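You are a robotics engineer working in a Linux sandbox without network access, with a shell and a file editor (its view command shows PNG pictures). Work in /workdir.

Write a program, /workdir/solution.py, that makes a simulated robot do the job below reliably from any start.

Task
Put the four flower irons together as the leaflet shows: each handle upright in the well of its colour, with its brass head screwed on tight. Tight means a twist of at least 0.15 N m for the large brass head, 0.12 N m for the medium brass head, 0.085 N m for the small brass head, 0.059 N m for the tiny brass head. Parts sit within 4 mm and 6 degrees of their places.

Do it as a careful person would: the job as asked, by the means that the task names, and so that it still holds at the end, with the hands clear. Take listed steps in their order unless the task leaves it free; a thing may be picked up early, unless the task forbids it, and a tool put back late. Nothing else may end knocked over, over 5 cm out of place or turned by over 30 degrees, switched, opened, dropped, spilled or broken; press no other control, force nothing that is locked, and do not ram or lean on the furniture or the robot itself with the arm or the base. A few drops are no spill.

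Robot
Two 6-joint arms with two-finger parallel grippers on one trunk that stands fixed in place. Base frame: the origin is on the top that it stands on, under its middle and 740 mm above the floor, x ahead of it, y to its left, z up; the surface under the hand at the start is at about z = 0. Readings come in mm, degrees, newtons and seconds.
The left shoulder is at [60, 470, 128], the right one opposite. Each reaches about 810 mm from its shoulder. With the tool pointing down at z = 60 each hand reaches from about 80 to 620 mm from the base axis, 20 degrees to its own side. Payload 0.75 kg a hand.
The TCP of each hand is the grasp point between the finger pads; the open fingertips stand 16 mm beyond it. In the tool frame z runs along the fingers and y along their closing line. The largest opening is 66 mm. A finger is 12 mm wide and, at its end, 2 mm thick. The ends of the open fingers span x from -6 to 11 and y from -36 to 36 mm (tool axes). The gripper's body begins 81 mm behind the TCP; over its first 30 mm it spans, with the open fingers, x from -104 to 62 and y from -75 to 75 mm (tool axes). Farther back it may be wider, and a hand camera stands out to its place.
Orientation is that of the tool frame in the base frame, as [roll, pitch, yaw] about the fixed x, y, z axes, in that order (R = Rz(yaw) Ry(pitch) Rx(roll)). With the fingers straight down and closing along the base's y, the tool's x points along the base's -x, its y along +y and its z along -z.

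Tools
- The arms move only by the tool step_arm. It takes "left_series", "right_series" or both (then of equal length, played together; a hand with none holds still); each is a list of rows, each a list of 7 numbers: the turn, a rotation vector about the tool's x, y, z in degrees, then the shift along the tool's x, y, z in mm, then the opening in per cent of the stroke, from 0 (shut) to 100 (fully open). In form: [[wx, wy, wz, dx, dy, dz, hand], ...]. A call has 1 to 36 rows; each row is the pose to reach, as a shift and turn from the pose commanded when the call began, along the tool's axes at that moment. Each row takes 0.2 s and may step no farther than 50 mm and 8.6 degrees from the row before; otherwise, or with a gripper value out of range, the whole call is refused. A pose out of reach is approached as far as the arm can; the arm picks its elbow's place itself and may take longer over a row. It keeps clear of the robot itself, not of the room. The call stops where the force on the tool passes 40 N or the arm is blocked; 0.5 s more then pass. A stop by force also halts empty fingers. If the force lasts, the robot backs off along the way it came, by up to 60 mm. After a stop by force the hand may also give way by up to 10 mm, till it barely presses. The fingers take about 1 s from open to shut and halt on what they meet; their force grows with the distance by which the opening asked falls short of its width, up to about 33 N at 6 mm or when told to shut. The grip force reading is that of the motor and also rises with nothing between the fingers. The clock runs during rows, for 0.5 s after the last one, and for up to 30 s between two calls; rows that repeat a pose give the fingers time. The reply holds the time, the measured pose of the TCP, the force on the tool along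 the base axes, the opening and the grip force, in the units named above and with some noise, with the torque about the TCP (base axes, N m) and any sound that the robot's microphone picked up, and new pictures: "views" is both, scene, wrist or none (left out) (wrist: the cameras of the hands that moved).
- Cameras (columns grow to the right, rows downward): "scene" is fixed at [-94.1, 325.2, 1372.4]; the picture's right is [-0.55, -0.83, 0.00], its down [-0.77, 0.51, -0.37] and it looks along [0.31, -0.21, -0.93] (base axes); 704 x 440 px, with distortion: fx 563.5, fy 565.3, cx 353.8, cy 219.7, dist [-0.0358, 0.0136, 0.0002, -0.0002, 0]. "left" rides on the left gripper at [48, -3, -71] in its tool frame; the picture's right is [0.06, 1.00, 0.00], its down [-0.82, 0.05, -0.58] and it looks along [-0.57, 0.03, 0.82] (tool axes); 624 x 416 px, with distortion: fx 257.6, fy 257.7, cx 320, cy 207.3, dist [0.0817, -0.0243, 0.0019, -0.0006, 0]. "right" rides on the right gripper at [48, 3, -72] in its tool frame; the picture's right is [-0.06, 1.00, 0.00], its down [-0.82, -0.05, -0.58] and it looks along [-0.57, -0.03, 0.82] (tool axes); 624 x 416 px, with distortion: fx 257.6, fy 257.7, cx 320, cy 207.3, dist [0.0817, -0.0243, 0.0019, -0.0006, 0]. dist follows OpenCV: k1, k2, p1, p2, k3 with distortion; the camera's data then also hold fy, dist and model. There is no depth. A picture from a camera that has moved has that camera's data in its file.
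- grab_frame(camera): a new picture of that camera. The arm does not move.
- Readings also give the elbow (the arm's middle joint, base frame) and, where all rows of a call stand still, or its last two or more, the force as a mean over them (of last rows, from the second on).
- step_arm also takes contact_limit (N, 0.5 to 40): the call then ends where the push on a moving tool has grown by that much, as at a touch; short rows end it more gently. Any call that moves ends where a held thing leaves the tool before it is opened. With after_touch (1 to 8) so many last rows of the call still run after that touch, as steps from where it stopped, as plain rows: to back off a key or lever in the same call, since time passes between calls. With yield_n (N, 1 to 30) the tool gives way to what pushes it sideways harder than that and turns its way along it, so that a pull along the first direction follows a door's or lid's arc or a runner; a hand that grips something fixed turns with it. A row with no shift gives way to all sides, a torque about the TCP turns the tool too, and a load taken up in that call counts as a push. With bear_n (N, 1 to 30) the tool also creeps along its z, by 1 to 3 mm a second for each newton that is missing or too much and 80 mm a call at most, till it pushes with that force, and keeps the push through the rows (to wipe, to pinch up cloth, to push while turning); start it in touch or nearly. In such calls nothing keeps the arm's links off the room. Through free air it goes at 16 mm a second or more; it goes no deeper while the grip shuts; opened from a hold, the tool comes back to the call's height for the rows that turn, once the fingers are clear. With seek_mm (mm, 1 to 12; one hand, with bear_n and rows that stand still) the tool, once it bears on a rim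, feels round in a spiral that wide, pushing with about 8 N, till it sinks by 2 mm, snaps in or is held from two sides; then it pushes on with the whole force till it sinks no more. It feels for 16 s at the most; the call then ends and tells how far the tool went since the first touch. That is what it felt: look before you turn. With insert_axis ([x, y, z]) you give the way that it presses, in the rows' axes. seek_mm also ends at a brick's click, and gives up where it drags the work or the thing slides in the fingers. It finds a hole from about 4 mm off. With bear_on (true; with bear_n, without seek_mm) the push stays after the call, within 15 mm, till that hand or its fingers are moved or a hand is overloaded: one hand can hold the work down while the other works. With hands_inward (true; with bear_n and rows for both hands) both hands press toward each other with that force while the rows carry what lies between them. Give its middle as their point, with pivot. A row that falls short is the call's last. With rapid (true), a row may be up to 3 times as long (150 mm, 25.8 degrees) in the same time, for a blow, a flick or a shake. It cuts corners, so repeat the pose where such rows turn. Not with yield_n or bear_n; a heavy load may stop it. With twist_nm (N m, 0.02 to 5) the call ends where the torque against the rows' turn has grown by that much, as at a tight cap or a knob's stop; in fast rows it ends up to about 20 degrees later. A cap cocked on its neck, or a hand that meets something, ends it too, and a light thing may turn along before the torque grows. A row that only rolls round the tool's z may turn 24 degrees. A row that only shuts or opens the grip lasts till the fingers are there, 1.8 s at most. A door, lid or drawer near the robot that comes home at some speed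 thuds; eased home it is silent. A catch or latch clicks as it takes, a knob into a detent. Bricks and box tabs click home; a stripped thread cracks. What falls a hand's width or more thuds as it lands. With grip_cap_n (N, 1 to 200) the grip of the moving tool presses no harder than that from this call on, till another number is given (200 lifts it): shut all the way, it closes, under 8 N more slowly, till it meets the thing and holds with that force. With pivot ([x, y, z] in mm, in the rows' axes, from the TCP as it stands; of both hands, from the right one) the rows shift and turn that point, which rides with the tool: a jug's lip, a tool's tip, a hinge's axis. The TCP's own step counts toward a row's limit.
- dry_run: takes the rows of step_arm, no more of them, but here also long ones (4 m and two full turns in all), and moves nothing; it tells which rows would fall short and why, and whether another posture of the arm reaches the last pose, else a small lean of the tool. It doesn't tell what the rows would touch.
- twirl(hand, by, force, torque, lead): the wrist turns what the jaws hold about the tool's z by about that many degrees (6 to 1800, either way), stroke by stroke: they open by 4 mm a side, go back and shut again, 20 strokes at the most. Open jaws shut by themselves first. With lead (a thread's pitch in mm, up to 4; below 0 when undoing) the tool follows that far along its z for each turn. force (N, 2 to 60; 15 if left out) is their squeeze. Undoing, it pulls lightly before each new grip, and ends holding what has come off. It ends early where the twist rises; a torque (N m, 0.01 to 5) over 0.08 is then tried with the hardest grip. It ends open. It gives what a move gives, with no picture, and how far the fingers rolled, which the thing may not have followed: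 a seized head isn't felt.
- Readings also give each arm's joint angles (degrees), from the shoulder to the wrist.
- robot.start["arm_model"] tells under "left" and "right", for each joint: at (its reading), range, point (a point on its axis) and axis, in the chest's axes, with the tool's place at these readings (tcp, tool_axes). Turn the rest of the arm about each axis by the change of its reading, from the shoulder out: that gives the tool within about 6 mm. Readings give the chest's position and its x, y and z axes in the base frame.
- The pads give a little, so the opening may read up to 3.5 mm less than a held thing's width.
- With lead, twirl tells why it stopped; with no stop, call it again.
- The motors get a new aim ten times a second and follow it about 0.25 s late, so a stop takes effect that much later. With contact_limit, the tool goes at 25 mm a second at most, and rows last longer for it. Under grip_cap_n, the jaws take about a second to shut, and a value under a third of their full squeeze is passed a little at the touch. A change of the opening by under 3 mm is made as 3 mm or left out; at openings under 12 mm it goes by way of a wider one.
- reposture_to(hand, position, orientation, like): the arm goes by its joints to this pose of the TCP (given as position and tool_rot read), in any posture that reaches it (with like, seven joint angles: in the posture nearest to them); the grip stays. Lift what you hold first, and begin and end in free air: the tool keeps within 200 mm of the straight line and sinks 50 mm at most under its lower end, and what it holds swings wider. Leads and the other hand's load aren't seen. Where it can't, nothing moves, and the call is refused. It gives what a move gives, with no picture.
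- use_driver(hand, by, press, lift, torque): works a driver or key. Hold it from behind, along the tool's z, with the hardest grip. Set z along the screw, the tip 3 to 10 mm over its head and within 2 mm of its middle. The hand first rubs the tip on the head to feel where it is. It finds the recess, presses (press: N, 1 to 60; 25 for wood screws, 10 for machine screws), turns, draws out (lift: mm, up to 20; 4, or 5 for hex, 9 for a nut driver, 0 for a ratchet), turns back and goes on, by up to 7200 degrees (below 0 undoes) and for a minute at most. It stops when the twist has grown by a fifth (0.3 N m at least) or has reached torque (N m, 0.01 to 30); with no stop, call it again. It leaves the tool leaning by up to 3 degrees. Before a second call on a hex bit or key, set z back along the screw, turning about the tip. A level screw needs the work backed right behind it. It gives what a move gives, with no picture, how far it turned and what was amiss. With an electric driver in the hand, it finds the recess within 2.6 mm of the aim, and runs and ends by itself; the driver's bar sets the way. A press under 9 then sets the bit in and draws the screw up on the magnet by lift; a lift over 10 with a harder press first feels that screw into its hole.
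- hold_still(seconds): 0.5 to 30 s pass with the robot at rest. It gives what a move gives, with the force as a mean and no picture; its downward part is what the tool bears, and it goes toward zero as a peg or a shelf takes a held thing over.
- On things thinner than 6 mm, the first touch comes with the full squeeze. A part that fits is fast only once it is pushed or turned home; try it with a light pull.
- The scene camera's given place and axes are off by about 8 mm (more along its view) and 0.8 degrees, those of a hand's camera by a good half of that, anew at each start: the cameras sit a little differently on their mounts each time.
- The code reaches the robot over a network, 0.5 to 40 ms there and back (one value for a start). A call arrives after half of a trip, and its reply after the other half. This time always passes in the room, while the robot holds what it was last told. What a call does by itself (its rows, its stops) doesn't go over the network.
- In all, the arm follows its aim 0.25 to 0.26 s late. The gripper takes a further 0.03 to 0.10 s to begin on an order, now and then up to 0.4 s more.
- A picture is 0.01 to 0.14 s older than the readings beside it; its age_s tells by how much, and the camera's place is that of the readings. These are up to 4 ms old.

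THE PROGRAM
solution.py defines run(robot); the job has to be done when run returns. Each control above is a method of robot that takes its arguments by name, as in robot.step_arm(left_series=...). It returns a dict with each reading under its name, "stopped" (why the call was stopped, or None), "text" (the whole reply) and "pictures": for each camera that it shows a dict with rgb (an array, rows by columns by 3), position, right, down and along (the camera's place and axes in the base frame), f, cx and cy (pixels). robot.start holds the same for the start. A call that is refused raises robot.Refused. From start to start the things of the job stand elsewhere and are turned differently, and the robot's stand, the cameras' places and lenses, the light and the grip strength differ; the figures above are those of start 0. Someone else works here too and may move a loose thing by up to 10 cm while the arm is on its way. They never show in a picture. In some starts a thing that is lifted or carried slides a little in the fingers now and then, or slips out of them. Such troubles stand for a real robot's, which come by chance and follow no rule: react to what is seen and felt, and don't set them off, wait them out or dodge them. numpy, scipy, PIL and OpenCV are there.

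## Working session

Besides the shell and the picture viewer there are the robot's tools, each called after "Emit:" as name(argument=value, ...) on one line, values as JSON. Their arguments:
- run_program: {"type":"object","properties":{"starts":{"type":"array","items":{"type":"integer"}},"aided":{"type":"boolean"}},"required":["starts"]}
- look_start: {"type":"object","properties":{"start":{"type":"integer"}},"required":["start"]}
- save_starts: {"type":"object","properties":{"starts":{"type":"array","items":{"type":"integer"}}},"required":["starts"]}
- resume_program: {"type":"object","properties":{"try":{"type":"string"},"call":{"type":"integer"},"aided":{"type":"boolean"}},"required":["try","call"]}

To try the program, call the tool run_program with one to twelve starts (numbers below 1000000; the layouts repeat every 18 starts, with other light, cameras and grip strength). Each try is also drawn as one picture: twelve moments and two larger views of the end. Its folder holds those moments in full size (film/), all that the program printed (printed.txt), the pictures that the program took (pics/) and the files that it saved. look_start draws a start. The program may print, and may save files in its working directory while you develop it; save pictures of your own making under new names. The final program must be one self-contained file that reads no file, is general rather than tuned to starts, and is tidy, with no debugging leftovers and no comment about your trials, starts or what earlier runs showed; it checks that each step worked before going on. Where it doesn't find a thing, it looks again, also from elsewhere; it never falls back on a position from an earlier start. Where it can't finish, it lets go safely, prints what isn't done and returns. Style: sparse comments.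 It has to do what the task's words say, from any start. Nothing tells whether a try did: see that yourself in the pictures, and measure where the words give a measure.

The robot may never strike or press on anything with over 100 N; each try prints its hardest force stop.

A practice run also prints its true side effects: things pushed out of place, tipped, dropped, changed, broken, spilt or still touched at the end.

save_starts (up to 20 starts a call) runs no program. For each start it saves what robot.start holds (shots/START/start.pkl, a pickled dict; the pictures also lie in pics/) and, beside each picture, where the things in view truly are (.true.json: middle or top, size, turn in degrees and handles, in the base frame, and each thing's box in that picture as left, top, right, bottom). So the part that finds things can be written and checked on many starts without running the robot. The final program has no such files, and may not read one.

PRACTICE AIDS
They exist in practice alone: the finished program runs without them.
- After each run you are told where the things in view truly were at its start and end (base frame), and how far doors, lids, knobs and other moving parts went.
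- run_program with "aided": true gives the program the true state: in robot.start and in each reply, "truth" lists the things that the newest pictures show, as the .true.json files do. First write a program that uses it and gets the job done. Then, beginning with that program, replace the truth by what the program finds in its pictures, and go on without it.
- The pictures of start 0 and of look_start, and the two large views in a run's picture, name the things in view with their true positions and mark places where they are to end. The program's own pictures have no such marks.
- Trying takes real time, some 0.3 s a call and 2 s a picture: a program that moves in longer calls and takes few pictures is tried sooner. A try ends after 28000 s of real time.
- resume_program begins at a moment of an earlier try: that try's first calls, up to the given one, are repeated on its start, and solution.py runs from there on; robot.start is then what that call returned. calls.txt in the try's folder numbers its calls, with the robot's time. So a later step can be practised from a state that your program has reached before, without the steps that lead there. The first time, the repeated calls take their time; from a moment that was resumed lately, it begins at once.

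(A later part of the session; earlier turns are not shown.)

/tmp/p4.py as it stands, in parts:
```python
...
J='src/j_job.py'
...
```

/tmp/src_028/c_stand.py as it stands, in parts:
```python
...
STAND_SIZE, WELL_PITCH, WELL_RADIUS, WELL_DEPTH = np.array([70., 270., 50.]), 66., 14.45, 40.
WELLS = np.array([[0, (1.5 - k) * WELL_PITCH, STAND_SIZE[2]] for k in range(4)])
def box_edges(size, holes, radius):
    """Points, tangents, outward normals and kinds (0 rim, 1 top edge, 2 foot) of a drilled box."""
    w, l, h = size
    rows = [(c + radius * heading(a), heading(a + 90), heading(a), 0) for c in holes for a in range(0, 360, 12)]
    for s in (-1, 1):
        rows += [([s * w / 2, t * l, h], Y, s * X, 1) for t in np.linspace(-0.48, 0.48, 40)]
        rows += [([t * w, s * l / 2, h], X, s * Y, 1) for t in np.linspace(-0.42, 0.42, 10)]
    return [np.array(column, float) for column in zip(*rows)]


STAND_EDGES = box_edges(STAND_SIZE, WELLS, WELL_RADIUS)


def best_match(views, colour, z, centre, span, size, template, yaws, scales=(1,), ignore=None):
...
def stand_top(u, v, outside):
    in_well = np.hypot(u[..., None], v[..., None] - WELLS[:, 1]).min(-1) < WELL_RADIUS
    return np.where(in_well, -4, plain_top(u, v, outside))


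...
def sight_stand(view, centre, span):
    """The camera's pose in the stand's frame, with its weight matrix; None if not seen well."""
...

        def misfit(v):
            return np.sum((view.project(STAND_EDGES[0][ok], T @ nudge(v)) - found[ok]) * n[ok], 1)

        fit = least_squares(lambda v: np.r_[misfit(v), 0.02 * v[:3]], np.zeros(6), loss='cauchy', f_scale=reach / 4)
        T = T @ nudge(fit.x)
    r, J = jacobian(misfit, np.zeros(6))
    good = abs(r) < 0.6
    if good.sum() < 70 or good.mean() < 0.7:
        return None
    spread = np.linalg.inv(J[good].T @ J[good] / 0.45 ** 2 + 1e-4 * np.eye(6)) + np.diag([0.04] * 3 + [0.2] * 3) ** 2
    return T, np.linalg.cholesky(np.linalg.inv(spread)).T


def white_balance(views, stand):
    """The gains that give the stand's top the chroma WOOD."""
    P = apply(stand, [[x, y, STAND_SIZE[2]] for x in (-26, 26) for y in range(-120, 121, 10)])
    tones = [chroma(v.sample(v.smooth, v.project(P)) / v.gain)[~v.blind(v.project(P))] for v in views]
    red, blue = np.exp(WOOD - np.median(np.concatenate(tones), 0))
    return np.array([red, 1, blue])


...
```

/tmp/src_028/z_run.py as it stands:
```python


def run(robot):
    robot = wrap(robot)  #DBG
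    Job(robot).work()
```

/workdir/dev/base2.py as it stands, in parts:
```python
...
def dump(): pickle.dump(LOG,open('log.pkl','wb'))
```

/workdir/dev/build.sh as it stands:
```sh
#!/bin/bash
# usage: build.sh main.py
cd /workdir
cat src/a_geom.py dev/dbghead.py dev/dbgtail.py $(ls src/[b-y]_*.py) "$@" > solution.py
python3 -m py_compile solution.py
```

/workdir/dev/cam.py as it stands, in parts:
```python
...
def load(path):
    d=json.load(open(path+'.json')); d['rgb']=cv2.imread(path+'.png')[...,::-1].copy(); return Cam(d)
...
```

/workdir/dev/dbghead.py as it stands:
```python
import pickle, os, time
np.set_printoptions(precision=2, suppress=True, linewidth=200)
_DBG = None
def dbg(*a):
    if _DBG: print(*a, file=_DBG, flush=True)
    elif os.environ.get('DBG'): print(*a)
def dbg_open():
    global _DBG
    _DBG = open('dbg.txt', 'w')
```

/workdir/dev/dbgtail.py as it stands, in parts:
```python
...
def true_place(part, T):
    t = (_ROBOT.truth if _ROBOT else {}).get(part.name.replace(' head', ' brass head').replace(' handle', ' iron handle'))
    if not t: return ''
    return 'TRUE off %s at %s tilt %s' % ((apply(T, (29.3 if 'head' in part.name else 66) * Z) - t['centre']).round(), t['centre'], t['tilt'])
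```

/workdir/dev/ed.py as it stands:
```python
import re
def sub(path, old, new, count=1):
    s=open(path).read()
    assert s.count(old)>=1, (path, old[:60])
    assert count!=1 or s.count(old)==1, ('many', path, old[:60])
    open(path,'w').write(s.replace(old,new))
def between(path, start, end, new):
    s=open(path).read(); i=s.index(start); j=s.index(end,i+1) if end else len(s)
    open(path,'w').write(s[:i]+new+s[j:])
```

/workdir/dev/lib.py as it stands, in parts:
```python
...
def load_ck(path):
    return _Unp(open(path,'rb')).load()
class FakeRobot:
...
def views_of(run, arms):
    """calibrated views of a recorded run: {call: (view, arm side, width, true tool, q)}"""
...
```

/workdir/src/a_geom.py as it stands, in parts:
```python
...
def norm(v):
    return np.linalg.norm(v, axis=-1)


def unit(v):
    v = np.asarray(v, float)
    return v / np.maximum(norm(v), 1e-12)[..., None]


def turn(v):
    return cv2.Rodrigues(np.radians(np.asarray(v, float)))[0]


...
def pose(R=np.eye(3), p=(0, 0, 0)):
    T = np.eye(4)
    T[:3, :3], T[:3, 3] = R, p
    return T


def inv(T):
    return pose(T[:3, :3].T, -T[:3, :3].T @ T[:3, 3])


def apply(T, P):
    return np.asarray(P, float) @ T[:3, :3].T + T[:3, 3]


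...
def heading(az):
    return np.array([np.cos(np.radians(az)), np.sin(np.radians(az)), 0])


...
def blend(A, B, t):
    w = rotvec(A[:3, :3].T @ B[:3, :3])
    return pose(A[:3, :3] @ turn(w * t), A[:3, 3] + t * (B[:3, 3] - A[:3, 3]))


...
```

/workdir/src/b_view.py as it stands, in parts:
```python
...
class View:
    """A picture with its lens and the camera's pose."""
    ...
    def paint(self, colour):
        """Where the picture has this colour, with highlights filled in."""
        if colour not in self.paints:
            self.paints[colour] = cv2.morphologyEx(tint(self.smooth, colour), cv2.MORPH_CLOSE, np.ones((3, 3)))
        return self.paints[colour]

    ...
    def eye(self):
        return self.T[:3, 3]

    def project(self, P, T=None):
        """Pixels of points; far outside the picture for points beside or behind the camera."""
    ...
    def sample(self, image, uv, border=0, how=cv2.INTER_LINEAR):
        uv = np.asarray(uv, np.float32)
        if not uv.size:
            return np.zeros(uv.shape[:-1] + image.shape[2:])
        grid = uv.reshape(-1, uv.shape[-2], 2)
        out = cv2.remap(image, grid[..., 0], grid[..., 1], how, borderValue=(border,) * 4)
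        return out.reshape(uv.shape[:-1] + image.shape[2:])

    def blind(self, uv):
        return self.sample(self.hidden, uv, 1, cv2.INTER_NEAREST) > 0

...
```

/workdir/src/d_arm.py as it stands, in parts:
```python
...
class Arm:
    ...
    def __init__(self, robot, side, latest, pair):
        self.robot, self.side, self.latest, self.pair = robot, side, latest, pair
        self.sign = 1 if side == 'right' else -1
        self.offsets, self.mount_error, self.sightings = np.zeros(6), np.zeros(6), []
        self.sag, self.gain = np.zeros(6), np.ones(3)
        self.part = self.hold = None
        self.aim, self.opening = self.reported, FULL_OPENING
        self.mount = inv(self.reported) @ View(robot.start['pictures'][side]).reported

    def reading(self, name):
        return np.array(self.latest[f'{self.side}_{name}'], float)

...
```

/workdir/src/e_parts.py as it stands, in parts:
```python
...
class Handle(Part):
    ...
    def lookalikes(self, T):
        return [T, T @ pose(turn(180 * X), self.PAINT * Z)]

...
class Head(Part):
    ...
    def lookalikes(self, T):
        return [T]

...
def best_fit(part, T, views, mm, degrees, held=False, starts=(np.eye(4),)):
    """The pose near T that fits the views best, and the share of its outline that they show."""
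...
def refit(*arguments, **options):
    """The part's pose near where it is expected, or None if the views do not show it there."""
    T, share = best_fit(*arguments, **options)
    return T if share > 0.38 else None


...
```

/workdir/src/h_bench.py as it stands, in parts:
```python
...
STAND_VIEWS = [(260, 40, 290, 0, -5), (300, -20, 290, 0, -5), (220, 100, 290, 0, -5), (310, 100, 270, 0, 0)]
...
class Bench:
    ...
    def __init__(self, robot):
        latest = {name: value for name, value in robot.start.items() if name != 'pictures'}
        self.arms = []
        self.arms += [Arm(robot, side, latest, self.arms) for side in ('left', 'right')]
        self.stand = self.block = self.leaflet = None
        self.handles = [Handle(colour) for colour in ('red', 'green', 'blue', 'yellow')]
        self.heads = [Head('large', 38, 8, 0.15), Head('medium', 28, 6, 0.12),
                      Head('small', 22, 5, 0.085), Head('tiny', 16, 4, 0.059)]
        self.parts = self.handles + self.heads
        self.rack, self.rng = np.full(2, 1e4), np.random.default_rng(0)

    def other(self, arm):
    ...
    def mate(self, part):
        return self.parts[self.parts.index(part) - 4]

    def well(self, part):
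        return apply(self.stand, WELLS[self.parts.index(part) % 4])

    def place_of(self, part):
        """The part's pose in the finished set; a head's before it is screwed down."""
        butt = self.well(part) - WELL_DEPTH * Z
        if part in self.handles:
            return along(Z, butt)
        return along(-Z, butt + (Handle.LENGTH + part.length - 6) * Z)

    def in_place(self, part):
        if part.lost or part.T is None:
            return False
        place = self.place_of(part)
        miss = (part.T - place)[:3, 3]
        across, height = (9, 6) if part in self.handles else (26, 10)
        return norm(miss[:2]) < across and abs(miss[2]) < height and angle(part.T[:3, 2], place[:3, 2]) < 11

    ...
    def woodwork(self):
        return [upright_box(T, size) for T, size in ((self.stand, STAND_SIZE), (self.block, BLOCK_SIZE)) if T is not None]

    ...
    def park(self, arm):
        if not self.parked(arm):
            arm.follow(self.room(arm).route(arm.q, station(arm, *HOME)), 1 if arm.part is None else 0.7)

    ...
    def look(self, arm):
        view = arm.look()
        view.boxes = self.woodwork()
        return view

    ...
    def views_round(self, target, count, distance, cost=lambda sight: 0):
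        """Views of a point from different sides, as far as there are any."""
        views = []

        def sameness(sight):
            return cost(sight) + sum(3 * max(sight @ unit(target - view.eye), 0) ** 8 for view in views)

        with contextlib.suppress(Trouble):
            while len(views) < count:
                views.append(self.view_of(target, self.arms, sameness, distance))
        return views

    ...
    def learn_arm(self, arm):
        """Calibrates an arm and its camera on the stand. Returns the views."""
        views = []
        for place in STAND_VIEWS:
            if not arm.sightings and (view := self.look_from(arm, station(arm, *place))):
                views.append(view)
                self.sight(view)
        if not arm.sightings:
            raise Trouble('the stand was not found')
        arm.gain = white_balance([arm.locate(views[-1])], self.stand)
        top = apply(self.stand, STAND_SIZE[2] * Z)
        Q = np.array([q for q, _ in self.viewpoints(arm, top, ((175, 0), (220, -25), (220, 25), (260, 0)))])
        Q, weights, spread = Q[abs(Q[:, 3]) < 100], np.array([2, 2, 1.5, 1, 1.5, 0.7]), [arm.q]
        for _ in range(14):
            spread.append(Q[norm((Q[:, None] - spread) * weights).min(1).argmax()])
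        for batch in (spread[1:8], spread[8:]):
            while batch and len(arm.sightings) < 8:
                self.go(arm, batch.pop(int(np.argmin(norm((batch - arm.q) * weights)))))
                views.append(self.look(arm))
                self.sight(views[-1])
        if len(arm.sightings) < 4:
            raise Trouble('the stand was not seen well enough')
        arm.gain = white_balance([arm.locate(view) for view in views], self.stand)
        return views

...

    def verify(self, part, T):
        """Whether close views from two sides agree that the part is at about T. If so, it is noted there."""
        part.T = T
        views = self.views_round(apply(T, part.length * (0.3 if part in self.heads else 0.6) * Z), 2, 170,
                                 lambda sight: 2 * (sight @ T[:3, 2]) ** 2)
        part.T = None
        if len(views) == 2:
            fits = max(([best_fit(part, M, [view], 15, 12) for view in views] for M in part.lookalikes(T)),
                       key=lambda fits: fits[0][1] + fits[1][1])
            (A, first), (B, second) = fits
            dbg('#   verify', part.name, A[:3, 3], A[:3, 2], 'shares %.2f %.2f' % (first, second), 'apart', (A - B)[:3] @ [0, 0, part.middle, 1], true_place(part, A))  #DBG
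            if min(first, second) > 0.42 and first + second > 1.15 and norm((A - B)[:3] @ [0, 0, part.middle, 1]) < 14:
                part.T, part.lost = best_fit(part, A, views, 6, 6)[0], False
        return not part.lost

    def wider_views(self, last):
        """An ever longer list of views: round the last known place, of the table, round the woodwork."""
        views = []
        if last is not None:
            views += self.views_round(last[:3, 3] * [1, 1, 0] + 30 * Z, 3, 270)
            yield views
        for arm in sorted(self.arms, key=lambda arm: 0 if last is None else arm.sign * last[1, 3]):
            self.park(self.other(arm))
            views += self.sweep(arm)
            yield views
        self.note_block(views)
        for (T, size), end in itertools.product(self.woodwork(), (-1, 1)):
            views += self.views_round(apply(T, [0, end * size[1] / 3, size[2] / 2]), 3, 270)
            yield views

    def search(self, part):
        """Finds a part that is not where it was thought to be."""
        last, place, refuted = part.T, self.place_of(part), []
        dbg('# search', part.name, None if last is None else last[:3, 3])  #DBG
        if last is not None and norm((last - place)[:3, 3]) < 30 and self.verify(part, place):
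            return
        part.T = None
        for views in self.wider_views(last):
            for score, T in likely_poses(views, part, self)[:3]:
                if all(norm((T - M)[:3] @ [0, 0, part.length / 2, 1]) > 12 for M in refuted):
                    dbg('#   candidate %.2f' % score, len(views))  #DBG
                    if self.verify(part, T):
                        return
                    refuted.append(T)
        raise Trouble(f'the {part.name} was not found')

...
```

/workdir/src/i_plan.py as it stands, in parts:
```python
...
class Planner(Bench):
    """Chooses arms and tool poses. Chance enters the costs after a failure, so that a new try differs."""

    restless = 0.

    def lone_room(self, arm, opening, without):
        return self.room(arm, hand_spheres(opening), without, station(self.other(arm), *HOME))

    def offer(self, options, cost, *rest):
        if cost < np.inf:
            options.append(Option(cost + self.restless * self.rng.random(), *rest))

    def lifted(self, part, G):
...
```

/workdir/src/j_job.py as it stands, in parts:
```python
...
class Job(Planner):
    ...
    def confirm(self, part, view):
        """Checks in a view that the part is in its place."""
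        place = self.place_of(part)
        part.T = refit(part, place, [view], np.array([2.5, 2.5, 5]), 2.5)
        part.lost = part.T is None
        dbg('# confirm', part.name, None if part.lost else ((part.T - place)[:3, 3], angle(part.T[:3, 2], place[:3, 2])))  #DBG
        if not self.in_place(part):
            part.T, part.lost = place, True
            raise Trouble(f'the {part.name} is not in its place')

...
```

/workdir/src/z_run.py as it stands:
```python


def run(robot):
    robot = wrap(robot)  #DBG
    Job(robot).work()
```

View /tmp/a.png

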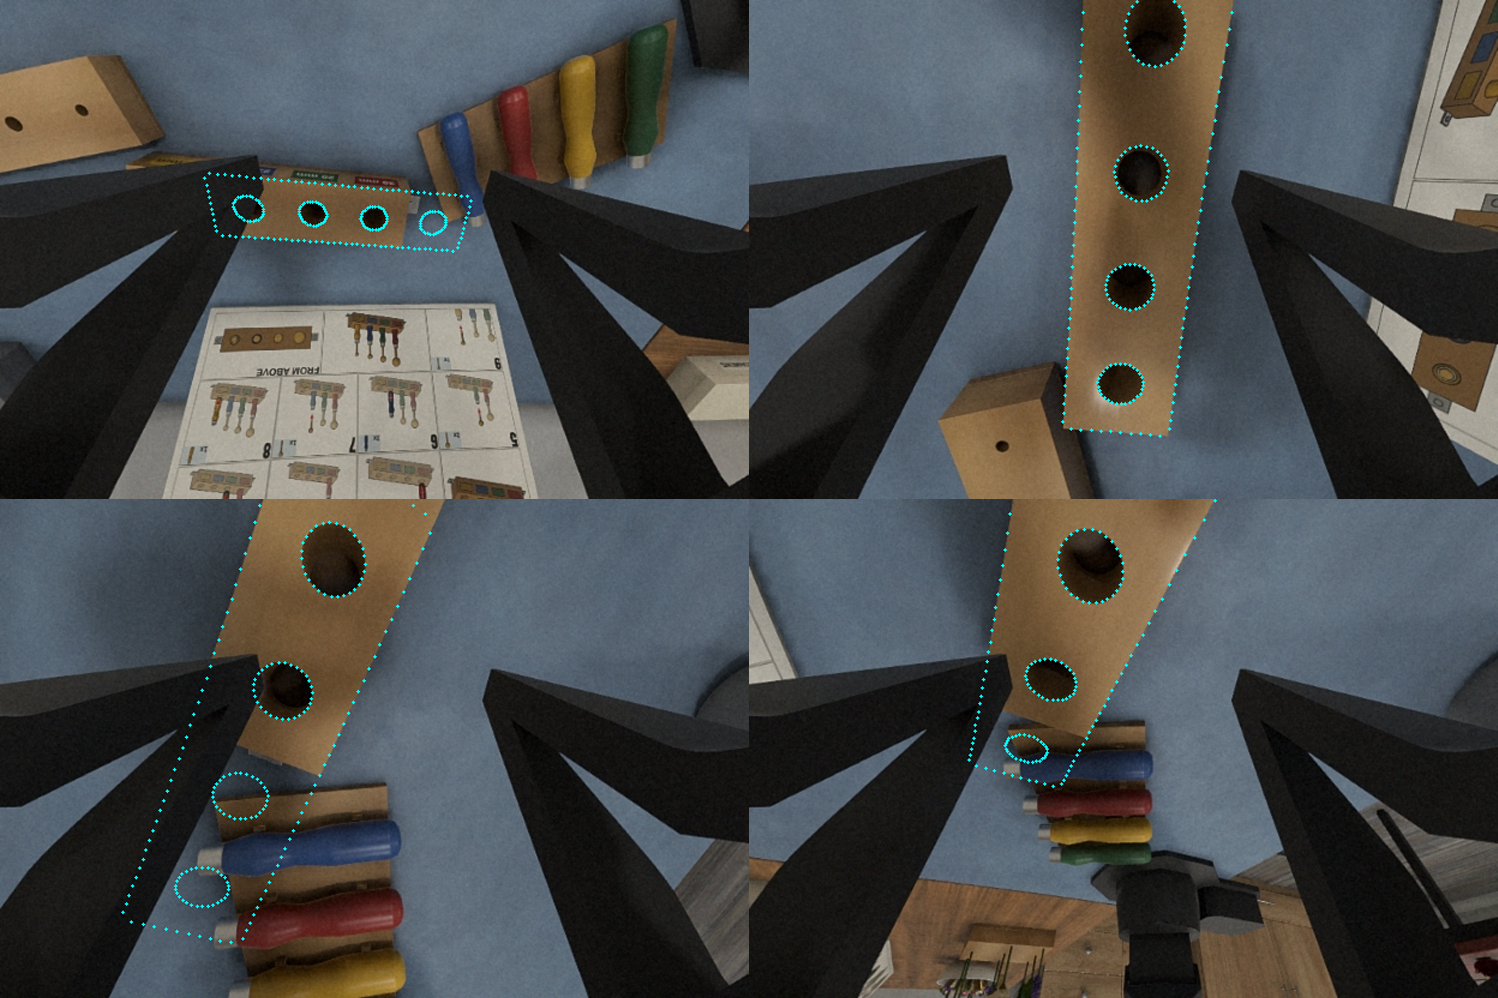

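```bash
cd /workdir && export OMP_NUM_THREADS=1 && cat > /tmp/mk.py <<'E'
# collect the calibration views of all recorded runs with their calibrated pose in the stand's frame
exec(open('/workdir/dev/lib.py').read())
out=[]
for run in sorted(glob.glob('/workdir/runs/02[89]_start*')+glob.glob('/workdir/runs/03[02]_start*')):
    cks=sorted(glob.glob(run+'/ck_step_*.pkl'),key=lambda p:int(p.split('_')[-1][:-4]))
    if not cks: continue
    job,n,_=load_ck(cks[0])
    fr=FakeRobot(); arms=job.arms; k=0
    with open(run+'/rec.pkl','rb') as f:
        while True:
            c,name,kw,r=pickle.load(f)
            if c>min(n,80): break
            if name=='grab_frame':
                a=arms[kw['camera']=='right']; a.robot=fr; fr.reply=r; v=a.look()
                out.append((run[-11:],c,r['pictures'][kw['camera']],inv(job.stand)@v.T,job.stand))
            elif 'left_position' in r: arms[0].latest.update(r)
print(len(out)); pickle.dump(out,open('/tmp/standviews.pkl','wb'))
E
python3 /tmp/mk.py; ls -la /tmp/standviews.pkl
```

```text
701
-rw-r--r-- 1 agent agent 546425606 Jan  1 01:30 /tmp/standviews.pkl
```

```bash
cd /workdir && export OMP_NUM_THREADS=1 && cat > /tmp/t2.py <<'E'
exec(open('/workdir/dev/lib.py').read())
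import sys
D=pickle.load(open('/tmp/standviews.pkl','rb'))[int(sys.argv[1])::2]
import collections
cnt=collections.Counter(); first=collections.Counter()
for run,c,pic,T,stand in D:
    v=View(pic); s=sight_stand(v,(290,30),150)
    res='none' if s is None else 'ok' if norm((inv(T)@s[0])[:3,3])<15 else 'WRONG'
    cnt[res]+=1
    if c==4: first[res]+=1
    if res=='WRONG' or (c==4 and res!='ok'): print(run,c,res, None if s is None else (T-s[0])[:3,3])
print(cnt,first)
E
(time python3 /tmp/t2.py 0) > /tmp/o0 2>&1 &
python3 /tmp/t2.py 1 > /tmp/o1; wait; tail -22 /tmp/o0; tail -20 /tmp/o1
```

```text
028_start19 50 WRONG [ -3.95 -67.75  -0.18]
028_start21 49 WRONG [  4.63 -67.25  -0.09]
028_start22 36 WRONG [ 0.99 66.7   0.66]
028_start23 59 WRONG [ -1.51 -62.54  -1.43]
029_start24 31 WRONG [-0.92 67.91 -4.6 ]
029_start26 61 WRONG [ -0.83 -65.61  -3.68]
030_start27 6 WRONG [-0.3  65.96  0.34]
030_start27 27 WRONG [-2.42 65.41 -1.36]
030_start27 31 WRONG [ 0.88 64.13 -0.21]
030_start29 36 WRONG [ -1.12 -66.89   0.3 ]
030_start30 6 WRONG [ -0.18 -65.81  -0.04]
030_start32 59 WRONG [ -9.14 -65.03  -3.08]
032_start33 48 WRONG [ -2.09 -66.73   0.52]
032_start34 60 WRONG [  5.   -66.14   1.19]
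032_start41 35 WRONG [ -1.75 -66.06   0.3 ]
032_start41 59 WRONG [ -6.47 -65.03  -4.08]
Counter({'ok': 202, 'none': 133, 'WRONG': 16}) Counter({'ok': 3})

real	1m42.377s
user	1m40.270s
sys	0m1.532s
028_start22 50 WRONG [   3.76 -132.46    0.78]
028_start24 27 WRONG [ 3.   64.24 -0.98]
028_start24 31 WRONG [ 1.24 66.86 -2.64]
029_start19 33 WRONG [ -1.88 -64.93  -1.76]
029_start19 50 WRONG [ -0.9  -68.53   0.49]
029_start21 50 WRONG [  6.23 -68.3   -0.24]
029_start25 49 WRONG [  0.33 -68.06  -0.37]
030_start29 51 WRONG [ -0.26 -66.71  -0.02]
030_start30 12 WRONG [  1.72 -65.71   0.45]
030_start31 8 WRONG [ 0.73 66.44  0.02]
030_start32 20 WRONG [ -4.31 115.89   2.62]
032_start33 45 WRONG [ -1.97 -66.69   0.75]
032_start34 50 WRONG [  3.71 -68.3   -0.37]
032_start35 12 WRONG [  1.61 -65.64  -0.04]
032_start35 16 WRONG [  0.42 -65.71  -0.35]
032_start35 21 WRONG [-0.02 64.3  -0.14]
032_start36 21 WRONG [-2.98 69.58 -0.11]
032_start41 20 WRONG [  8.58 166.99  -2.86]
032_start41 49 WRONG [ -1.83 -68.46   0.04]
Counter({'ok': 258, 'none': 72, 'WRONG': 20}) Counter({'ok': 21})
```

```bash
cd /workdir && export OMP_NUM_THREADS=1 && cat > /tmp/e.py <<'E'
exec(open('/workdir/dev/ed.py').read())
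p='src/c_stand.py'
sub(p,'(0 rim, 1 top edge, 2 foot)','(0 rim, 1 side, 2 end)')
sub(p,"rows += [([t * w, s * l / 2, h], X, s * Y, 1)","rows += [([t * w, s * l / 2, h], X, s * Y, 2)")
sub(p,"STAND_EDGES = box_edges(STAND_SIZE, WELLS, WELL_RADIUS)\n","""STAND_EDGES = box_edges(STAND_SIZE, WELLS, WELL_RADIUS)
STAND_TOP = np.array([[x, y, STAND_SIZE[2]] for x in (-26, 26) for y in range(-125, 126, 10)])
""")
sub(p,"np.where(in_well, -4, plain_top","np.where(in_well, -2.5, plain_top")
sub(p,"""    if good.sum() < 70 or good.mean() < 0.7:
        return None
""","""    top = view.project(STAND_TOP, T)
    wooden = view.sample(view.paint('wood'), top)[~view.blind(top)] > 0.25
    sight_stand.last = ((STAND_EDGES[3][ok][good] == 2).sum(), wooden.mean(), score)  #DBG
    # With neither end in sight, one well looks like the next.
    if good.sum() < 70 or good.mean() < 0.7 or (STAND_EDGES[3][ok][good] == 2).sum() < 5 or wooden.mean() < 0.85:
        return None
""")
sub(p,"""    P = apply(stand, [[x, y, STAND_SIZE[2]] for x in (-26, 26) for y in range(-120, 121, 10)])
""","""    P = apply(stand, STAND_TOP)
""")
E
python3 /tmp/e.py; cat > /tmp/t2.py <<'E'
exec(open('/workdir/dev/lib.py').read())
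import sys
D=pickle.load(open('/tmp/standviews.pkl','rb'))[int(sys.argv[1])::2]
import collections
cnt=collections.Counter(); first=collections.Counter()
for run,c,pic,T,stand in D:
    sight_stand.last=None
    v=View(pic); s=sight_stand(v,(290,30),150)
    res='none' if s is None else 'ok' if norm((inv(T)@s[0])[:3,3])<15 else 'WRONG'
    cnt[res]+=1
    if c==4: first[res]+=1
    if res=='WRONG' or (c==4 and res!='ok') or (res=='none' and sight_stand.last and (c<22 or 34<c<52)): print(run,c,res, None if s is None else (T-s[0])[:3,3], np.array(sight_stand.last))
print(cnt,first)
E
(time python3 /tmp/t2.py 0) > /tmp/o0 2>&1 &
python3 /tmp/t2.py 1 > /tmp/o1; wait; tail -42 /tmp/o0; tail -40 /tmp/o1
```

```text
028_start20 18 none None [3.   1.   0.75]
028_start20 36 none None [4.   1.   0.95]
028_start20 40 none None [4.   0.98 0.87]
028_start21 16 none None [2.   1.   0.85]
028_start22 18 none None [2.   0.97 0.78]
028_start22 40 none None [3.   1.   0.95]
029_start19 47 none None [2.   0.94 0.78]
029_start20 48 none None [4.  1.  0.9]
029_start25 6 none None [4.   1.   0.98]
029_start25 35 none None [4.   1.   0.86]
029_start26 14 none None [4.   1.   0.89]
029_start26 19 none None [4.   1.   0.97]
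030_start27 10 none None [4.   1.   0.89]
030_start28 14 none None [3.   0.96 0.89]
030_start28 49 none None [4.   1.   0.97]
030_start29 14 none None [2.   1.   0.95]
030_start29 44 none None [3.   1.   0.93]
030_start30 6 none None [0.   0.76 0.82]
030_start30 10 none None [3.  1.  0.9]
030_start30 47 none None [3.   0.95 0.89]
030_start32 43 none None [2.   1.   0.71]
032_start35 14 none None [2.   1.   0.83]
032_start35 40 none None [3.   1.   0.83]
032_start35 49 none None [4.   1.   0.81]
032_start36 14 none None [2.   1.   0.87]
032_start41 18 none None [4.   1.   0.97]
032_start41 43 none None [3.   1.   0.78]
Counter({'ok': 182, 'none': 169}) Counter({'ok': 3})

real	1m38.589s
user	1m36.553s
sys	0m1.433s
028_start19 14 none None [3.   0.97 0.82]
028_start19 35 none None [4.   1.   0.89]
028_start19 47 none None [2.   0.95 0.76]
028_start20 8 none None [0.   0.88 0.95]
028_start20 42 none None [4.   1.   0.93]
028_start21 6 none None [2.   1.   0.86]
028_start22 38 none None [2.   1.   0.88]
028_start23 16 none None [3.   1.   0.82]
028_start23 20 none None [1.   0.69 0.6 ]
028_start23 37 none None [3.   0.95 0.81]
028_start24 18 none None [3.   1.   0.83]
029_start19 50 none None [0.   0.65 0.59]
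029_start20 45 none None [3.   1.   0.78]
029_start24 46 none None [4.   1.   0.92]
029_start26 21 none None [1.   0.69 0.59]
029_start26 46 none None [4.   1.   0.89]
030_start27 42 none None [4.   1.   0.97]
030_start27 50 none None [0.   0.77 0.45]
030_start28 42 none None [4.   1.   0.91]
030_start28 46 none None [3.   0.95 0.77]
030_start29 46 none None [2.   0.95 0.73]
030_start29 51 none None [0.   0.71 0.57]
030_start30 12 none None [2.   0.77 0.8 ]
030_start31 16 none None [2.   0.94 0.73]
032_start33 16 none None [4.   1.   0.88]
032_start34 8 none None [2.   1.   1.04]
032_start34 16 none None [4.   0.95 0.64]
032_start34 20 none None [0.   0.68 0.6 ]
032_start34 45 none None [3.   1.   0.77]
032_start35 12 none None [1.   0.96 0.97]
032_start35 46 none None [1.   0.95 0.75]
032_start36 38 none None [3.   1.   0.85]
032_start36 46 none None [1.   1.   0.73]
032_start37 12 none None [2.   1.   0.84]
032_start37 45 none None [1.   0.95 0.76]
032_start41 16 none None [2.   0.98 0.79]
032_start41 20 none None [2.   0.66 0.61]
Counter({'ok': 242, 'none': 108}) Counter({'ok': 21})
```

```bash
cd /workdir && export OMP_NUM_THREADS=1 && grep -n "wooden\|neither end" src/c_stand.py && cat > /tmp/e.py <<'E'
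exec(open('/workdir/dev/ed.py').read())
p='src/c_stand.py'
between(p,"    top = view.project(STAND_TOP, T)\n","    spread = np.linalg.inv(J[good]","""    top = view.project(STAND_TOP, T)
    wooden = view.sample(view.paint('wood'), top)[~view.blind(top)] > 0.25
    # With neither end in sight, one well looks like the next.
    ambiguous = span > WELL_PITCH / 3 and (STAND_EDGES[3][ok][good] == 2).sum() < 3
    if good.sum() < 70 or good.mean() < 0.7 or wooden.mean() < 0.85 or ambiguous:
        return None
""")
E
python3 /tmp/e.py; sed -i "s/ or (res=='none' and sight_stand.last and (c<22 or 34<c<52))//; s/, np.array(sight_stand.last))/)/" /tmp/t2.py
(time python3 /tmp/t2.py 0) > /tmp/o0 2>&1 &
python3 /tmp/t2.py 1 > /tmp/o1; wait; tail -12 /tmp/o0; tail -10 /tmp/o1
```

```text
97:    wooden = view.sample(view.paint('wood'), top)[~view.blind(top)] > 0.25
98:    sight_stand.last = ((STAND_EDGES[3][ok][good] == 2).sum(), wooden.mean(), score)  #DBG
99:    # With neither end in sight, one well looks like the next.
100:    if good.sum() < 70 or good.mean() < 0.7 or (STAND_EDGES[3][ok][good] == 2).sum() < 5 or wooden.mean() < 0.85:
Counter({'ok': 201, 'none': 150}) Counter({'ok': 3})

real	1m30.302s
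user	1m28.183s
sys	0m1.590s
Counter({'ok': 258, 'none': 92}) Counter({'ok': 21})
```

```bash
cd /workdir && export OMP_NUM_THREADS=1 && cat > /tmp/e.py <<'E'
exec(open('/workdir/dev/ed.py').read())
p='src/h_bench.py'
sub(p,"""        for place in STAND_VIEWS:
            if not arm.sightings""","""        for place in STAND_VIEWS:
            place = place + self.restless * self.rng.normal(size=5) * [40, 40, 0, 20, 5]
            if not arm.sightings""")
sub(p,"""        views = []
        for arm in self.arms:
            self.park(arm)
        for arm in self.arms:
            views += self.learn_arm""","""        views, self.stand = [], None
        for arm in self.arms:
            arm.forget()
            self.park(arm)
        for arm in self.arms:
            views += self.learn_arm""")
sub(p,"""        self.rack, self.rng = np.full(2, 1e4), np.random.default_rng(0)
""","""        self.rack = np.full(2, 1e4)
        # After a failure, chance enters the choices, so that a new try differs.
        self.restless, self.rng = 0., np.random.default_rng(0)
""")
sub(p,"""    def in_place(self, part):
""","""    def seated(self, part, views):
        \"\"\"The part's pose if the views show it in its place, upright or leaning in the well; else None.\"\"\"
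        butt = pose(p=self.well(part) - WELL_DEPTH * Z)
        leanings = [np.eye(4)] + [butt @ pose(turn(4 * heading(az))) @ inv(butt) for az in range(0, 360, 60)]
        mm = 5 if part in self.heads else 2.5
        return refit(part, self.place_of(part), views, np.array([mm, mm, 4]), 3, starts=leanings)

    def in_place(self, part):
""")
between(p,"    def verify(self, part, T):","    def wider_views",'''    def verify(self, part, T):
        """Whether close views from two sides agree that the part is at about T. If so, it is noted there."""
        part.T = T
        views = self.views_round(apply(T, part.length * (0.3 if part in self.heads else 0.6) * Z), 2, 170,
                                 lambda sight: 2 * (sight @ T[:3, 2]) ** 2)
        part.T = None
        if len(views) == 2:
            fits = max(([best_fit(part, M, [view], 15, 12) for view in views] for M in part.lookalikes(T)),
                       key=lambda fits: fits[0][1] + fits[1][1])
            (A, first), (B, second) = fits
            a, b = apply(A, part.middle * Z), apply(B, part.middle * Z)
            skew = abs((a - b) @ unit(np.cross(a - views[0].eye, b - views[1].eye)))
            dbg('#   verify', part.name, A[:3, 3], A[:3, 2], 'shares %.2f %.2f' % (first, second), 'apart', a - b, 'skew %.1f' % skew, true_place(part, A))  #DBG
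            if min(first, second) > 0.42 and first + second > 1.15 and norm(a - b) < 22 and skew < 9:
                part.T, part.lost = best_fit(part, blend(A, B, 0.5), views, 8, 6)[0], False
        return not part.lost

''')
sub(p,"""        if last is not None and norm((last - place)[:3, 3]) < 30 and self.verify(part, place):
            return
""","""        may_be_home = part in self.handles or self.in_place(self.mate(part))
        if may_be_home and (last is None or norm((last - place)[:3, 3]) < 30) and self.verify(part, place):
            return
""")
p='src/i_plan.py'
sub(p,'''    """Chooses arms and tool poses. Chance enters the costs after a failure, so that a new try differs."""

    restless = 0.
''','''    """Chooses arms and tool poses."""
''')
p='src/d_arm.py'
sub(p,"""        self.offsets, self.mount_error, self.sightings = np.zeros(6), np.zeros(6), []
        self.sag, self.gain = np.zeros(6), np.ones(3)
""","""        self.forget()
        self.sag = np.zeros(6)
""")
sub(p,"""    def reading(self, name):""","""    def forget(self):
        self.offsets, self.mount_error, self.sightings, self.gain = np.zeros(6), np.zeros(6), [], np.ones(3)

    def reading(self, name):""")
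p='src/j_job.py'
sub(p,"""        part.T = refit(part, place, [view], np.array([2.5, 2.5, 5]), 2.5)
""","""        part.T = self.seated(part, [view])
""")
E
python3 /tmp/e.py; cat > /tmp/t3.py <<'E'
exec(open('/workdir/dev/lib.py').read())
job,n,_=load_ck('/workdir/runs/032_start37/ck_step_247.pkl')
V=views_of('/workdir/runs/032_start37',job.arms)
head=job.heads[1]
for c in (283,287,289):
    v=V[c]; v.boxes=job.woodwork()
    T=job.seated(head,[v]); print(c, None if T is None else ((T-job.place_of(head))[:3,3], T[:3,2]), true_place(head,T) if 0 else v.truth.get('medium brass head',{}).get('centre'))
fits=[best_fit(head,job.place_of(head),[V[c]],15,12) for c in (287,289)]
A,B=fits[0][0],fits[1][0]; a,b=A[:3,3],B[:3,3]
print(a,b,abs((a - b) @ unit(np.cross(a - V[287].eye, b - V[289].eye))))
T,s=best_fit(head,blend(A,B,.5),[V[287],V[289]],8,6); print(T[:3,3],T[:3,2],s, job.place_of(head)[:3,3])
E
python3 /tmp/t3.py
```

```text
283 (array([10.18,  2.96, -1.12]), array([-0.05,  0.  , -1.  ])) [342.0, 53.0, 180.0]
287 (array([15.74, -6.18, -3.14]), array([-0.02, -0.06, -1.  ])) [342.0, 53.0, 180.0]
289 (array([12.53,  6.89, -2.87]), array([-0.04,  0.06, -1.  ])) [342.0, 53.0, 180.0]
[349.06  47.07 204.79] [344.93  63.   205.64] 1.1012883871799675
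[342.51  56.78 209.09] [-0.06  0.   -1.  ] 0.8802816901408451 [331.99  55.24 209.  ]
```

```bash
cd /workdir && dev/build.sh src/z_run.py
```

```text
(no output)
```

Emit:
run_program(starts=[40,101,102,103,104,105,106,107], aided=true)

```text
start 40: the program ran to its end; ended at 936 s after 675 calls; force stops 0; side effects: none; picture: runs/033_start40/film.png
truly, at the start (base frame, mm): red iron handle middle [254.0, 272.0, 22.0], turned -62.0 degrees; green iron handle middle [197.0, 377.0, 22.0], turned -62.0 degrees; blue iron handle middle [283.0, 219.0, 22.0], turned -62.0 degrees; yellow iron handle middle [226.0, 324.0, 22.0], turned -62.0 degrees; large brass head middle [252.0, -434.0, 13.0], turned -156.0 degrees; medium brass head middle [420.0, -273.0, 10.0], turned -59.0 degrees; small brass head middle [392.0, -430.0, 8.0], turned 69.0 degrees; tiny brass head middle [292.0, -254.0, 45.0], turned -73.0 degrees; grey stock box middle [648.0, -430.0, 29.0], turned -88.0 degrees; drilled block middle [283.0, -225.0, 21.0], turned -73.0 degrees; leaflet middle [598.0, 121.0, 133.0], turned -86.0 degrees; handle rest middle [240.0, 298.0, 7.0], turned -62.0 degrees; black stock box middle [628.0, -748.0, 29.0], turned -93.0 degrees
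truly, at the end (base frame, mm): red iron handle middle [332.0, 119.0, 76.0], turned 156.0 degrees; green iron handle middle [333.0, 53.0, 76.0], turned -65.0 degrees; blue iron handle middle [334.0, -12.0, 76.0], turned -66.0 degrees; yellow iron handle middle [334.0, -79.0, 76.0], turned -103.0 degrees; large brass head middle [332.0, 119.0, 182.0], turned -76.0 degrees; medium brass head middle [332.0, 53.0, 177.0], turned -62.0 degrees; small brass head middle [333.0, -12.0, 174.0], turned -56.0 degrees; tiny brass head middle [334.0, -79.0, 171.0], turned -118.0 degrees; handle rest middle [240.0, 298.0, 7.0], turned -62.0 degrees; drilled block middle [283.0, -225.0, 21.0], turned -73.0 degrees
The large head is on the red handle, tightened with 0.27 N m.
The medium head is on the green handle, tightened with 0.29 N m.
The small head is on the blue handle, tightened with 0.16 N m.
The tiny head is on the yellow handle, tightened with 0.12 N m.

start 101: the program ran to its end; ended at 1061 s after 765 calls; force stops 0; side effects: none; picture: runs/033_start101/film.png
truly, at the start (base frame, mm): red iron handle middle [304.0, 322.0, 22.0], turned -103.0 degrees; green iron handle middle [331.0, 439.0, 22.0], turned -103.0 degrees; blue iron handle middle [291.0, 263.0, 22.0], turned -103.0 degrees; yellow iron handle middle [317.0, 380.0, 22.0], turned -103.0 degrees; large brass head middle [482.0, -260.0, 13.0], turned 82.0 degrees; medium brass head middle [331.0, -137.0, 10.0], turned 169.0 degrees; small brass head middle [182.0, -335.0, 8.0], turned -42.0 degrees; tiny brass head middle [358.0, -325.0, 45.0], turned -90.0 degrees; drilled block middle [358.0, -295.0, 21.0], turned -90.0 degrees; handle rest middle [311.0, 351.0,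 7.0], turned -103.0 degrees; leaflet middle [625.0, 85.0, 133.0], turned -92.0 degrees
truly, at the end (base frame, mm): red iron handle middle [333.0, 118.0, 76.0], turned 146.0 degrees; green iron handle middle [333.0, 53.0, 76.0], turned -90.0 degrees; blue iron handle middle [332.0, -14.0, 76.0], turned -66.0 degrees; yellow iron handle middle [332.0, -79.0, 76.0], turned -84.0 degrees; large brass head middle [333.0, 118.0, 182.0], turned -58.0 degrees; medium brass head middle [333.0, 53.0, 177.0], turned -81.0 degrees; small brass head middle [329.0, -16.0, 174.0], turned -96.0 degrees; tiny brass head middle [332.0, -79.0, 171.0], turned -118.0 degrees; handle rest middle [311.0, 351.0, 7.0], turned -103.0 degrees; drilled block middle [358.0, -295.0, 21.0], turned -90.0 degrees
Trouble: the small head has slipped out of the fingers
The large head is on the red handle, tightened with 0.27 N m.
The medium head is on the green handle, tightened with 0.40 N m.
The small head is on the blue handle, tightened with 0.24 N m.
The tiny head is on the yellow handle, tightened with 0.08 N m.

start 102: the program ran to its end; ended at 1056 s after 762 calls; force stops 0; side effects: none; picture: runs/033_start102/film.png
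truly, at the start (base frame, mm): red iron handle middle [336.0, 343.0, 22.0], turned -58.0 degrees; green iron handle middle [273.0, 445.0, 22.0], turned -58.0 degrees; blue iron handle middle [368.0, 292.0, 22.0], turned -58.0 degrees; yellow iron handle middle [305.0, 394.0, 22.0], turned -58.0 degrees; large brass head middle [157.0, -141.0, 13.0], turned -30.0 degrees; medium brass head middle [312.0, -305.0, 10.0], turned 164.0 degrees; small brass head middle [429.0, 41.0, 8.0], turned -141.0 degrees; tiny brass head middle [426.0, -238.0, 45.0], turned -89.0 degrees; drilled block middle [426.0, -208.0, 21.0], turned -89.0 degrees; leaflet middle [610.0, 7.0, 133.0], turned -89.0 degrees; handle rest middle [320.0, 369.0, 7.0], turned -58.0 degrees
truly, at the end (base frame, mm): red iron handle middle [333.0, 117.0, 76.0], turned 134.0 degrees; green iron handle middle [333.0, 53.0, 76.0], turned -55.0 degrees; blue iron handle middle [333.0, -12.0, 76.0], turned -67.0 degrees; yellow iron handle middle [332.0, -78.0, 76.0], turned -80.0 degrees; large brass head middle [331.0, 115.0, 182.0], turned -82.0 degrees; medium brass head middle [333.0, 53.0, 177.0], turned -55.0 degrees; small brass head middle [334.0, -12.0, 174.0], turned -156.0 degrees; tiny brass head middle [332.0, -78.0, 171.0], turned -109.0 degrees; handle rest middle [320.0, 368.0, 7.0], turned -58.0 degrees; drilled block middle [426.0, -208.0, 21.0], turned -89.0 degrees
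Trouble: the right arm stopped in row 2 (right hand): the held thing left the tool
The large head is on the red handle, tightened with 0.25 N m.
The medium head is on the green handle, tightened with 0.20 N m.
The small head is on the blue handle, tightened with 0.15 N m.
The tiny head is on the yellow handle, tightened with 0.09 N m.

start 103: the program ran to its end; ended at 966 s after 694 calls; force stops 0; side effects: none; picture: runs/033_start103/film.png
truly, at the start (base frame, mm): red iron handle middle [281.0, 286.0, 22.0], turned -95.0 degrees; green iron handle middle [291.0, 405.0, 22.0], turned -95.0 degrees; blue iron handle middle [276.0, 226.0, 22.0], turned -95.0 degrees; yellow iron handle middle [286.0, 345.0, 22.0], turned -95.0 degrees; large brass head middle [264.0, -103.0, 13.0], turned -95.0 degrees; small brass head middle [203.0, -200.0, 8.0], turned 57.0 degrees; tiny brass head middle [446.0, -397.0, 45.0], turned -68.0 degrees; handle rest middle [284.0, 315.0, 7.0], turned -95.0 degrees; leaflet middle [587.0, -4.0, 133.0], turned -101.0 degrees; drilled block middle [435.0, -369.0, 21.0], turned -68.0 degrees
truly, at the end (base frame, mm): red iron handle middle [333.0, 69.0, 76.0], turned 136.0 degrees; green iron handle middle [333.0, 3.0, 76.0], turned -59.0 degrees; blue iron handle middle [333.0, -63.0, 76.0], turned -95.0 degrees; yellow iron handle middle [334.0, -129.0, 76.0], turned -84.0 degrees; large brass head middle [333.0, 69.0, 182.0], turned 111.0 degrees; medium brass head middle [334.0, 3.0, 177.0], turned -53.0 degrees; small brass head middle [333.0, -63.0, 174.0], turned -68.0 degrees; tiny brass head middle [334.0, -129.0, 171.0], turned 20.0 degrees; handle rest middle [284.0, 315.0, 7.0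], turned -95.0 degrees; drilled block middle [434.0, -369.0, 21.0], turned -68.0 degrees; cream rose middle [212.0, 805.0, 71.0], turned 180.0 degrees
Trouble: the green handle has slipped out of the fingers
The large head is on the red handle, tightened with 0.21 N m.
The medium head is on the green handle, tightened with 0.17 N m.
The small head is on the blue handle, tightened with 0.13 N m.
The tiny head is on the yellow handle, tightened with 0.11 N m.

start 104: the program ran to its end; ended at 1051 s after 749 calls; force stops 0; side effects: none; picture: runs/033_start104/film.png
truly, at the start (base frame, mm): red iron handle middle [295.0, 310.0, 22.0], turned -56.0 degrees; green iron handle middle [227.0, 409.0, 22.0], turned -56.0 degrees; blue iron handle middle [328.0, 261.0, 22.0], turned -56.0 degrees; yellow iron handle middle [261.0, 360.0, 22.0], turned -56.0 degrees; large brass head middle [340.0, -58.0, 13.0], turned 94.0 degrees; medium brass head middle [235.0, -175.0, 10.0], turned 81.0 degrees; small brass head middle [464.0, -451.0, 8.0], turned -121.0 degrees; tiny brass head middle [231.0, -403.0, 45.0], turned -57.0 degrees; leaflet middle [548.0, 66.0, 133.0], turned -90.0 degrees; handle rest middle [278.0, 335.0, 7.0], turned -56.0 degrees; drilled block middle [215.0, -378.0, 21.0], turned -57.0 degrees
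truly, at the end (base frame, mm): red iron handle middle [283.0, 69.0, 76.0], turned 144.0 degrees; green iron handle middle [282.0, 3.0, 76.0], turned -94.0 degrees; blue iron handle middle [283.0, -62.0, 76.0], turned -71.0 degrees; yellow iron handle middle [283.0, -129.0, 76.0], turned -87.0 degrees; large brass head middle [284.0, 69.0, 182.0], turned -47.0 degrees; medium brass head middle [283.0, 2.0, 177.0], turned -48.0 degrees; small brass head middle [284.0, -62.0, 174.0], turned -58.0 degrees; tiny brass head middle [283.0, -129.0, 171.0], turned -83.0 degrees; drilled block middle [215.0, -378.0, 21.0], turned -58.0 degrees; handle rest middle [277.0, 336.0, 7.0], turned -56.0 degrees; cream rose middle [162.0, 805.0, 71.0], turned 180.0 degrees
Trouble: the left arm stopped in row 2 (left hand): the held thing left the tool
The large head is on the red handle, tightened with 0.30 N m.
The medium head is on the green handle, tightened with 0.21 N m.
The small head is on the blue handle, tightened with 0.17 N m.
The tiny head is on the yellow handle, tightened with 0.11 N m.

start 105: the program ran to its end; ended at 1032 s after 742 calls; force stops 0; side effects: none; picture: runs/033_start105/film.png
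truly, at the start (base frame, mm): red iron handle middle [290.0, 356.0, 22.0], turned -115.0 degrees; green iron handle middle [341.0, 464.0, 22.0], turned -115.0 degrees; blue iron handle middle [264.0, 302.0, 22.0], turned -115.0 degrees; yellow iron handle middle [315.0, 410.0, 22.0], turned -115.0 degrees; large brass head middle [391.0, -268.0, 13.0], turned 84.0 degrees; medium brass head middle [356.0, -69.0, 10.0], turned -180.0 degrees; small brass head middle [274.0, -95.0, 8.0], turned -154.0 degrees; tiny brass head middle [239.0, -302.0, 45.0], turned -94.0 degrees; leaflet middle [529.0, 43.0, 133.0], turned -88.0 degrees; handle rest middle [302.0, 383.0, 7.0], turned -115.0 degrees; drilled block middle [241.0, -272.0, 21.0], turned -94.0 degrees
truly, at the end (base frame, mm): red iron handle middle [233.0, 170.0, 76.0], turned -74.0 degrees; green iron handle middle [233.0, 103.0, 76.0], turned -81.0 degrees; blue iron handle middle [233.0, 37.0, 76.0], turned -95.0 degrees; yellow iron handle middle [234.0, -28.0, 76.0], turned 135.0 degrees; large brass head middle [233.0, 170.0, 182.0], turned -57.0 degrees; medium brass head middle [234.0, 103.0, 177.0], turned -77.0 degrees; small brass head middle [233.0, 37.0, 174.0], turned -61.0 degrees; tiny brass head middle [234.0, -28.0, 171.0], turned -155.0 degrees; drilled block middle [241.0, -272.0, 21.0], turned -94.0 degrees; handle rest middle [302.0, 383.0, 7.0], turned -115.0 degrees; grey stock box middle [548.0, -380.0, 29.0], turned -88.0 degrees
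Trouble: the tiny head has turned in the fingers
The large head is on the red handle, tightened with 0.22 N m.
The medium head is on the green handle, tightened with 0.23 N m.
The small head is on the blue handle, tightened with 0.20 N m.
The tiny head is on the yellow handle, tightened with 0.09 N m.

start 106: the program ran to its end; ended at 1026 s after 734 calls; force stops 0; side effects: none; picture: runs/033_start106/film.png
truly, at the start (base frame, mm): red iron handle middle [289.0, 249.0, 22.0], turned -103.0 degrees; green iron handle middle [315.0, 366.0, 22.0], turned -103.0 degrees; blue iron handle middle [275.0, 190.0, 22.0], turned -103.0 degrees; yellow iron handle middle [302.0, 307.0, 22.0], turned -103.0 degrees; large brass head middle [224.0, -37.0, 13.0], turned 79.0 degrees; medium brass head middle [408.0, -297.0, 10.0], turned 107.0 degrees; small brass head middle [197.0, -163.0, 8.0], turned 101.0 degrees; tiny brass head middle [308.0, -385.0, 45.0], turned -89.0 degrees; handle rest middle [295.0, 278.0, 7.0], turned -103.0 degrees; leaflet middle [577.0, 71.0, 133.0], turned -88.0 degrees; drilled block middle [308.0, -355.0, 21.0], turned -89.0 degrees
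truly, at the end (base frame, mm): red iron handle middle [283.0, 69.0, 76.0], turned 147.0 degrees; green iron handle middle [283.0, 3.0, 76.0], turned -89.0 degrees; blue iron handle middle [282.0, -64.0, 76.0], turned -74.0 degrees; yellow iron handle middle [283.0, -129.0, 76.0], turned -87.0 degrees; large brass head middle [282.0, 68.0, 182.0], turned -65.0 degrees; medium brass head middle [283.0, 3.0, 177.0], turned -63.0 degrees; small brass head middle [282.0, -64.0, 174.0], turned -61.0 degrees; tiny brass head middle [283.0, -129.0, 171.0], turned -31.0 degrees; drilled block middle [307.0, -356.0, 21.0], turned -89.0 degrees; handle rest middle [295.0, 278.0, 7.0], turned -103.0 degrees
Trouble: the large head has slipped out of the fingers
The large head is on the red handle, tightened with 0.22 N m.
The medium head is on the green handle, tightened with 0.21 N m.
The small head is on the blue handle, tightened with 0.17 N m.
The tiny head is on the yellow handle, tightened with 0.13 N m.

start 107: the program ran to its end; ended at 1129 s after 792 calls; force stops 0; side effects: none; picture: runs/033_start107/film.png
truly, at the start (base frame, mm): red iron handle middle [360.0, 333.0, 22.0], turned -69.0 degrees; green iron handle middle [316.0, 445.0, 22.0], turned -69.0 degrees; blue iron handle middle [382.0, 277.0, 22.0], turned -69.0 degrees; yellow iron handle middle [338.0, 389.0, 22.0], turned -69.0 degrees; large brass head middle [280.0, -341.0, 13.0], turned 61.0 degrees; medium brass head middle [233.0, -194.0, 10.0], turned 155.0 degrees; small brass head middle [326.0, -69.0, 45.0], turned -158.0 degrees; tiny brass head middle [447.0, -280.0, 45.0], turned -66.0 degrees; handle rest middle [349.0, 361.0, 7.0], turned -69.0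 degrees; drilled block middle [435.0, -253.0, 21.0], turned -66.0 degrees; leaflet middle [637.0, 20.0, 133.0], turned -90.0 degrees
truly, at the end (base frame, mm): red iron handle middle [334.0, 119.0, 76.0], turned 131.0 degrees; green iron handle middle [334.0, 54.0, 76.0], turned -80.0 degrees; blue iron handle middle [333.0, -13.0, 76.0], turned -95.0 degrees; yellow iron handle middle [333.0, -80.0, 76.0], turned -84.0 degrees; large brass head middle [334.0, 119.0, 182.0], turned -74.0 degrees; medium brass head middle [334.0, 54.0, 177.0], turned -57.0 degrees; small brass head middle [333.0, -12.0, 174.0], turned 155.0 degrees; tiny brass head middle [333.0, -80.0, 171.0], turned -4.0 degrees; handle rest middle [349.0, 360.0, 7.0], turned -69.0 degrees; drilled block middle [434.0, -253.0, 21.0], turned -66.0 degrees
Trouble: the blue handle has slipped out of the fingers
The large head is on the red handle, tightened with 0.36 N m.
The medium head is on the green handle, tightened with 0.23 N m.
The small head is on the blue handle, tightened with 0.20 N m.
The tiny head is on the yellow handle, tightened with 0.12 N m.
```

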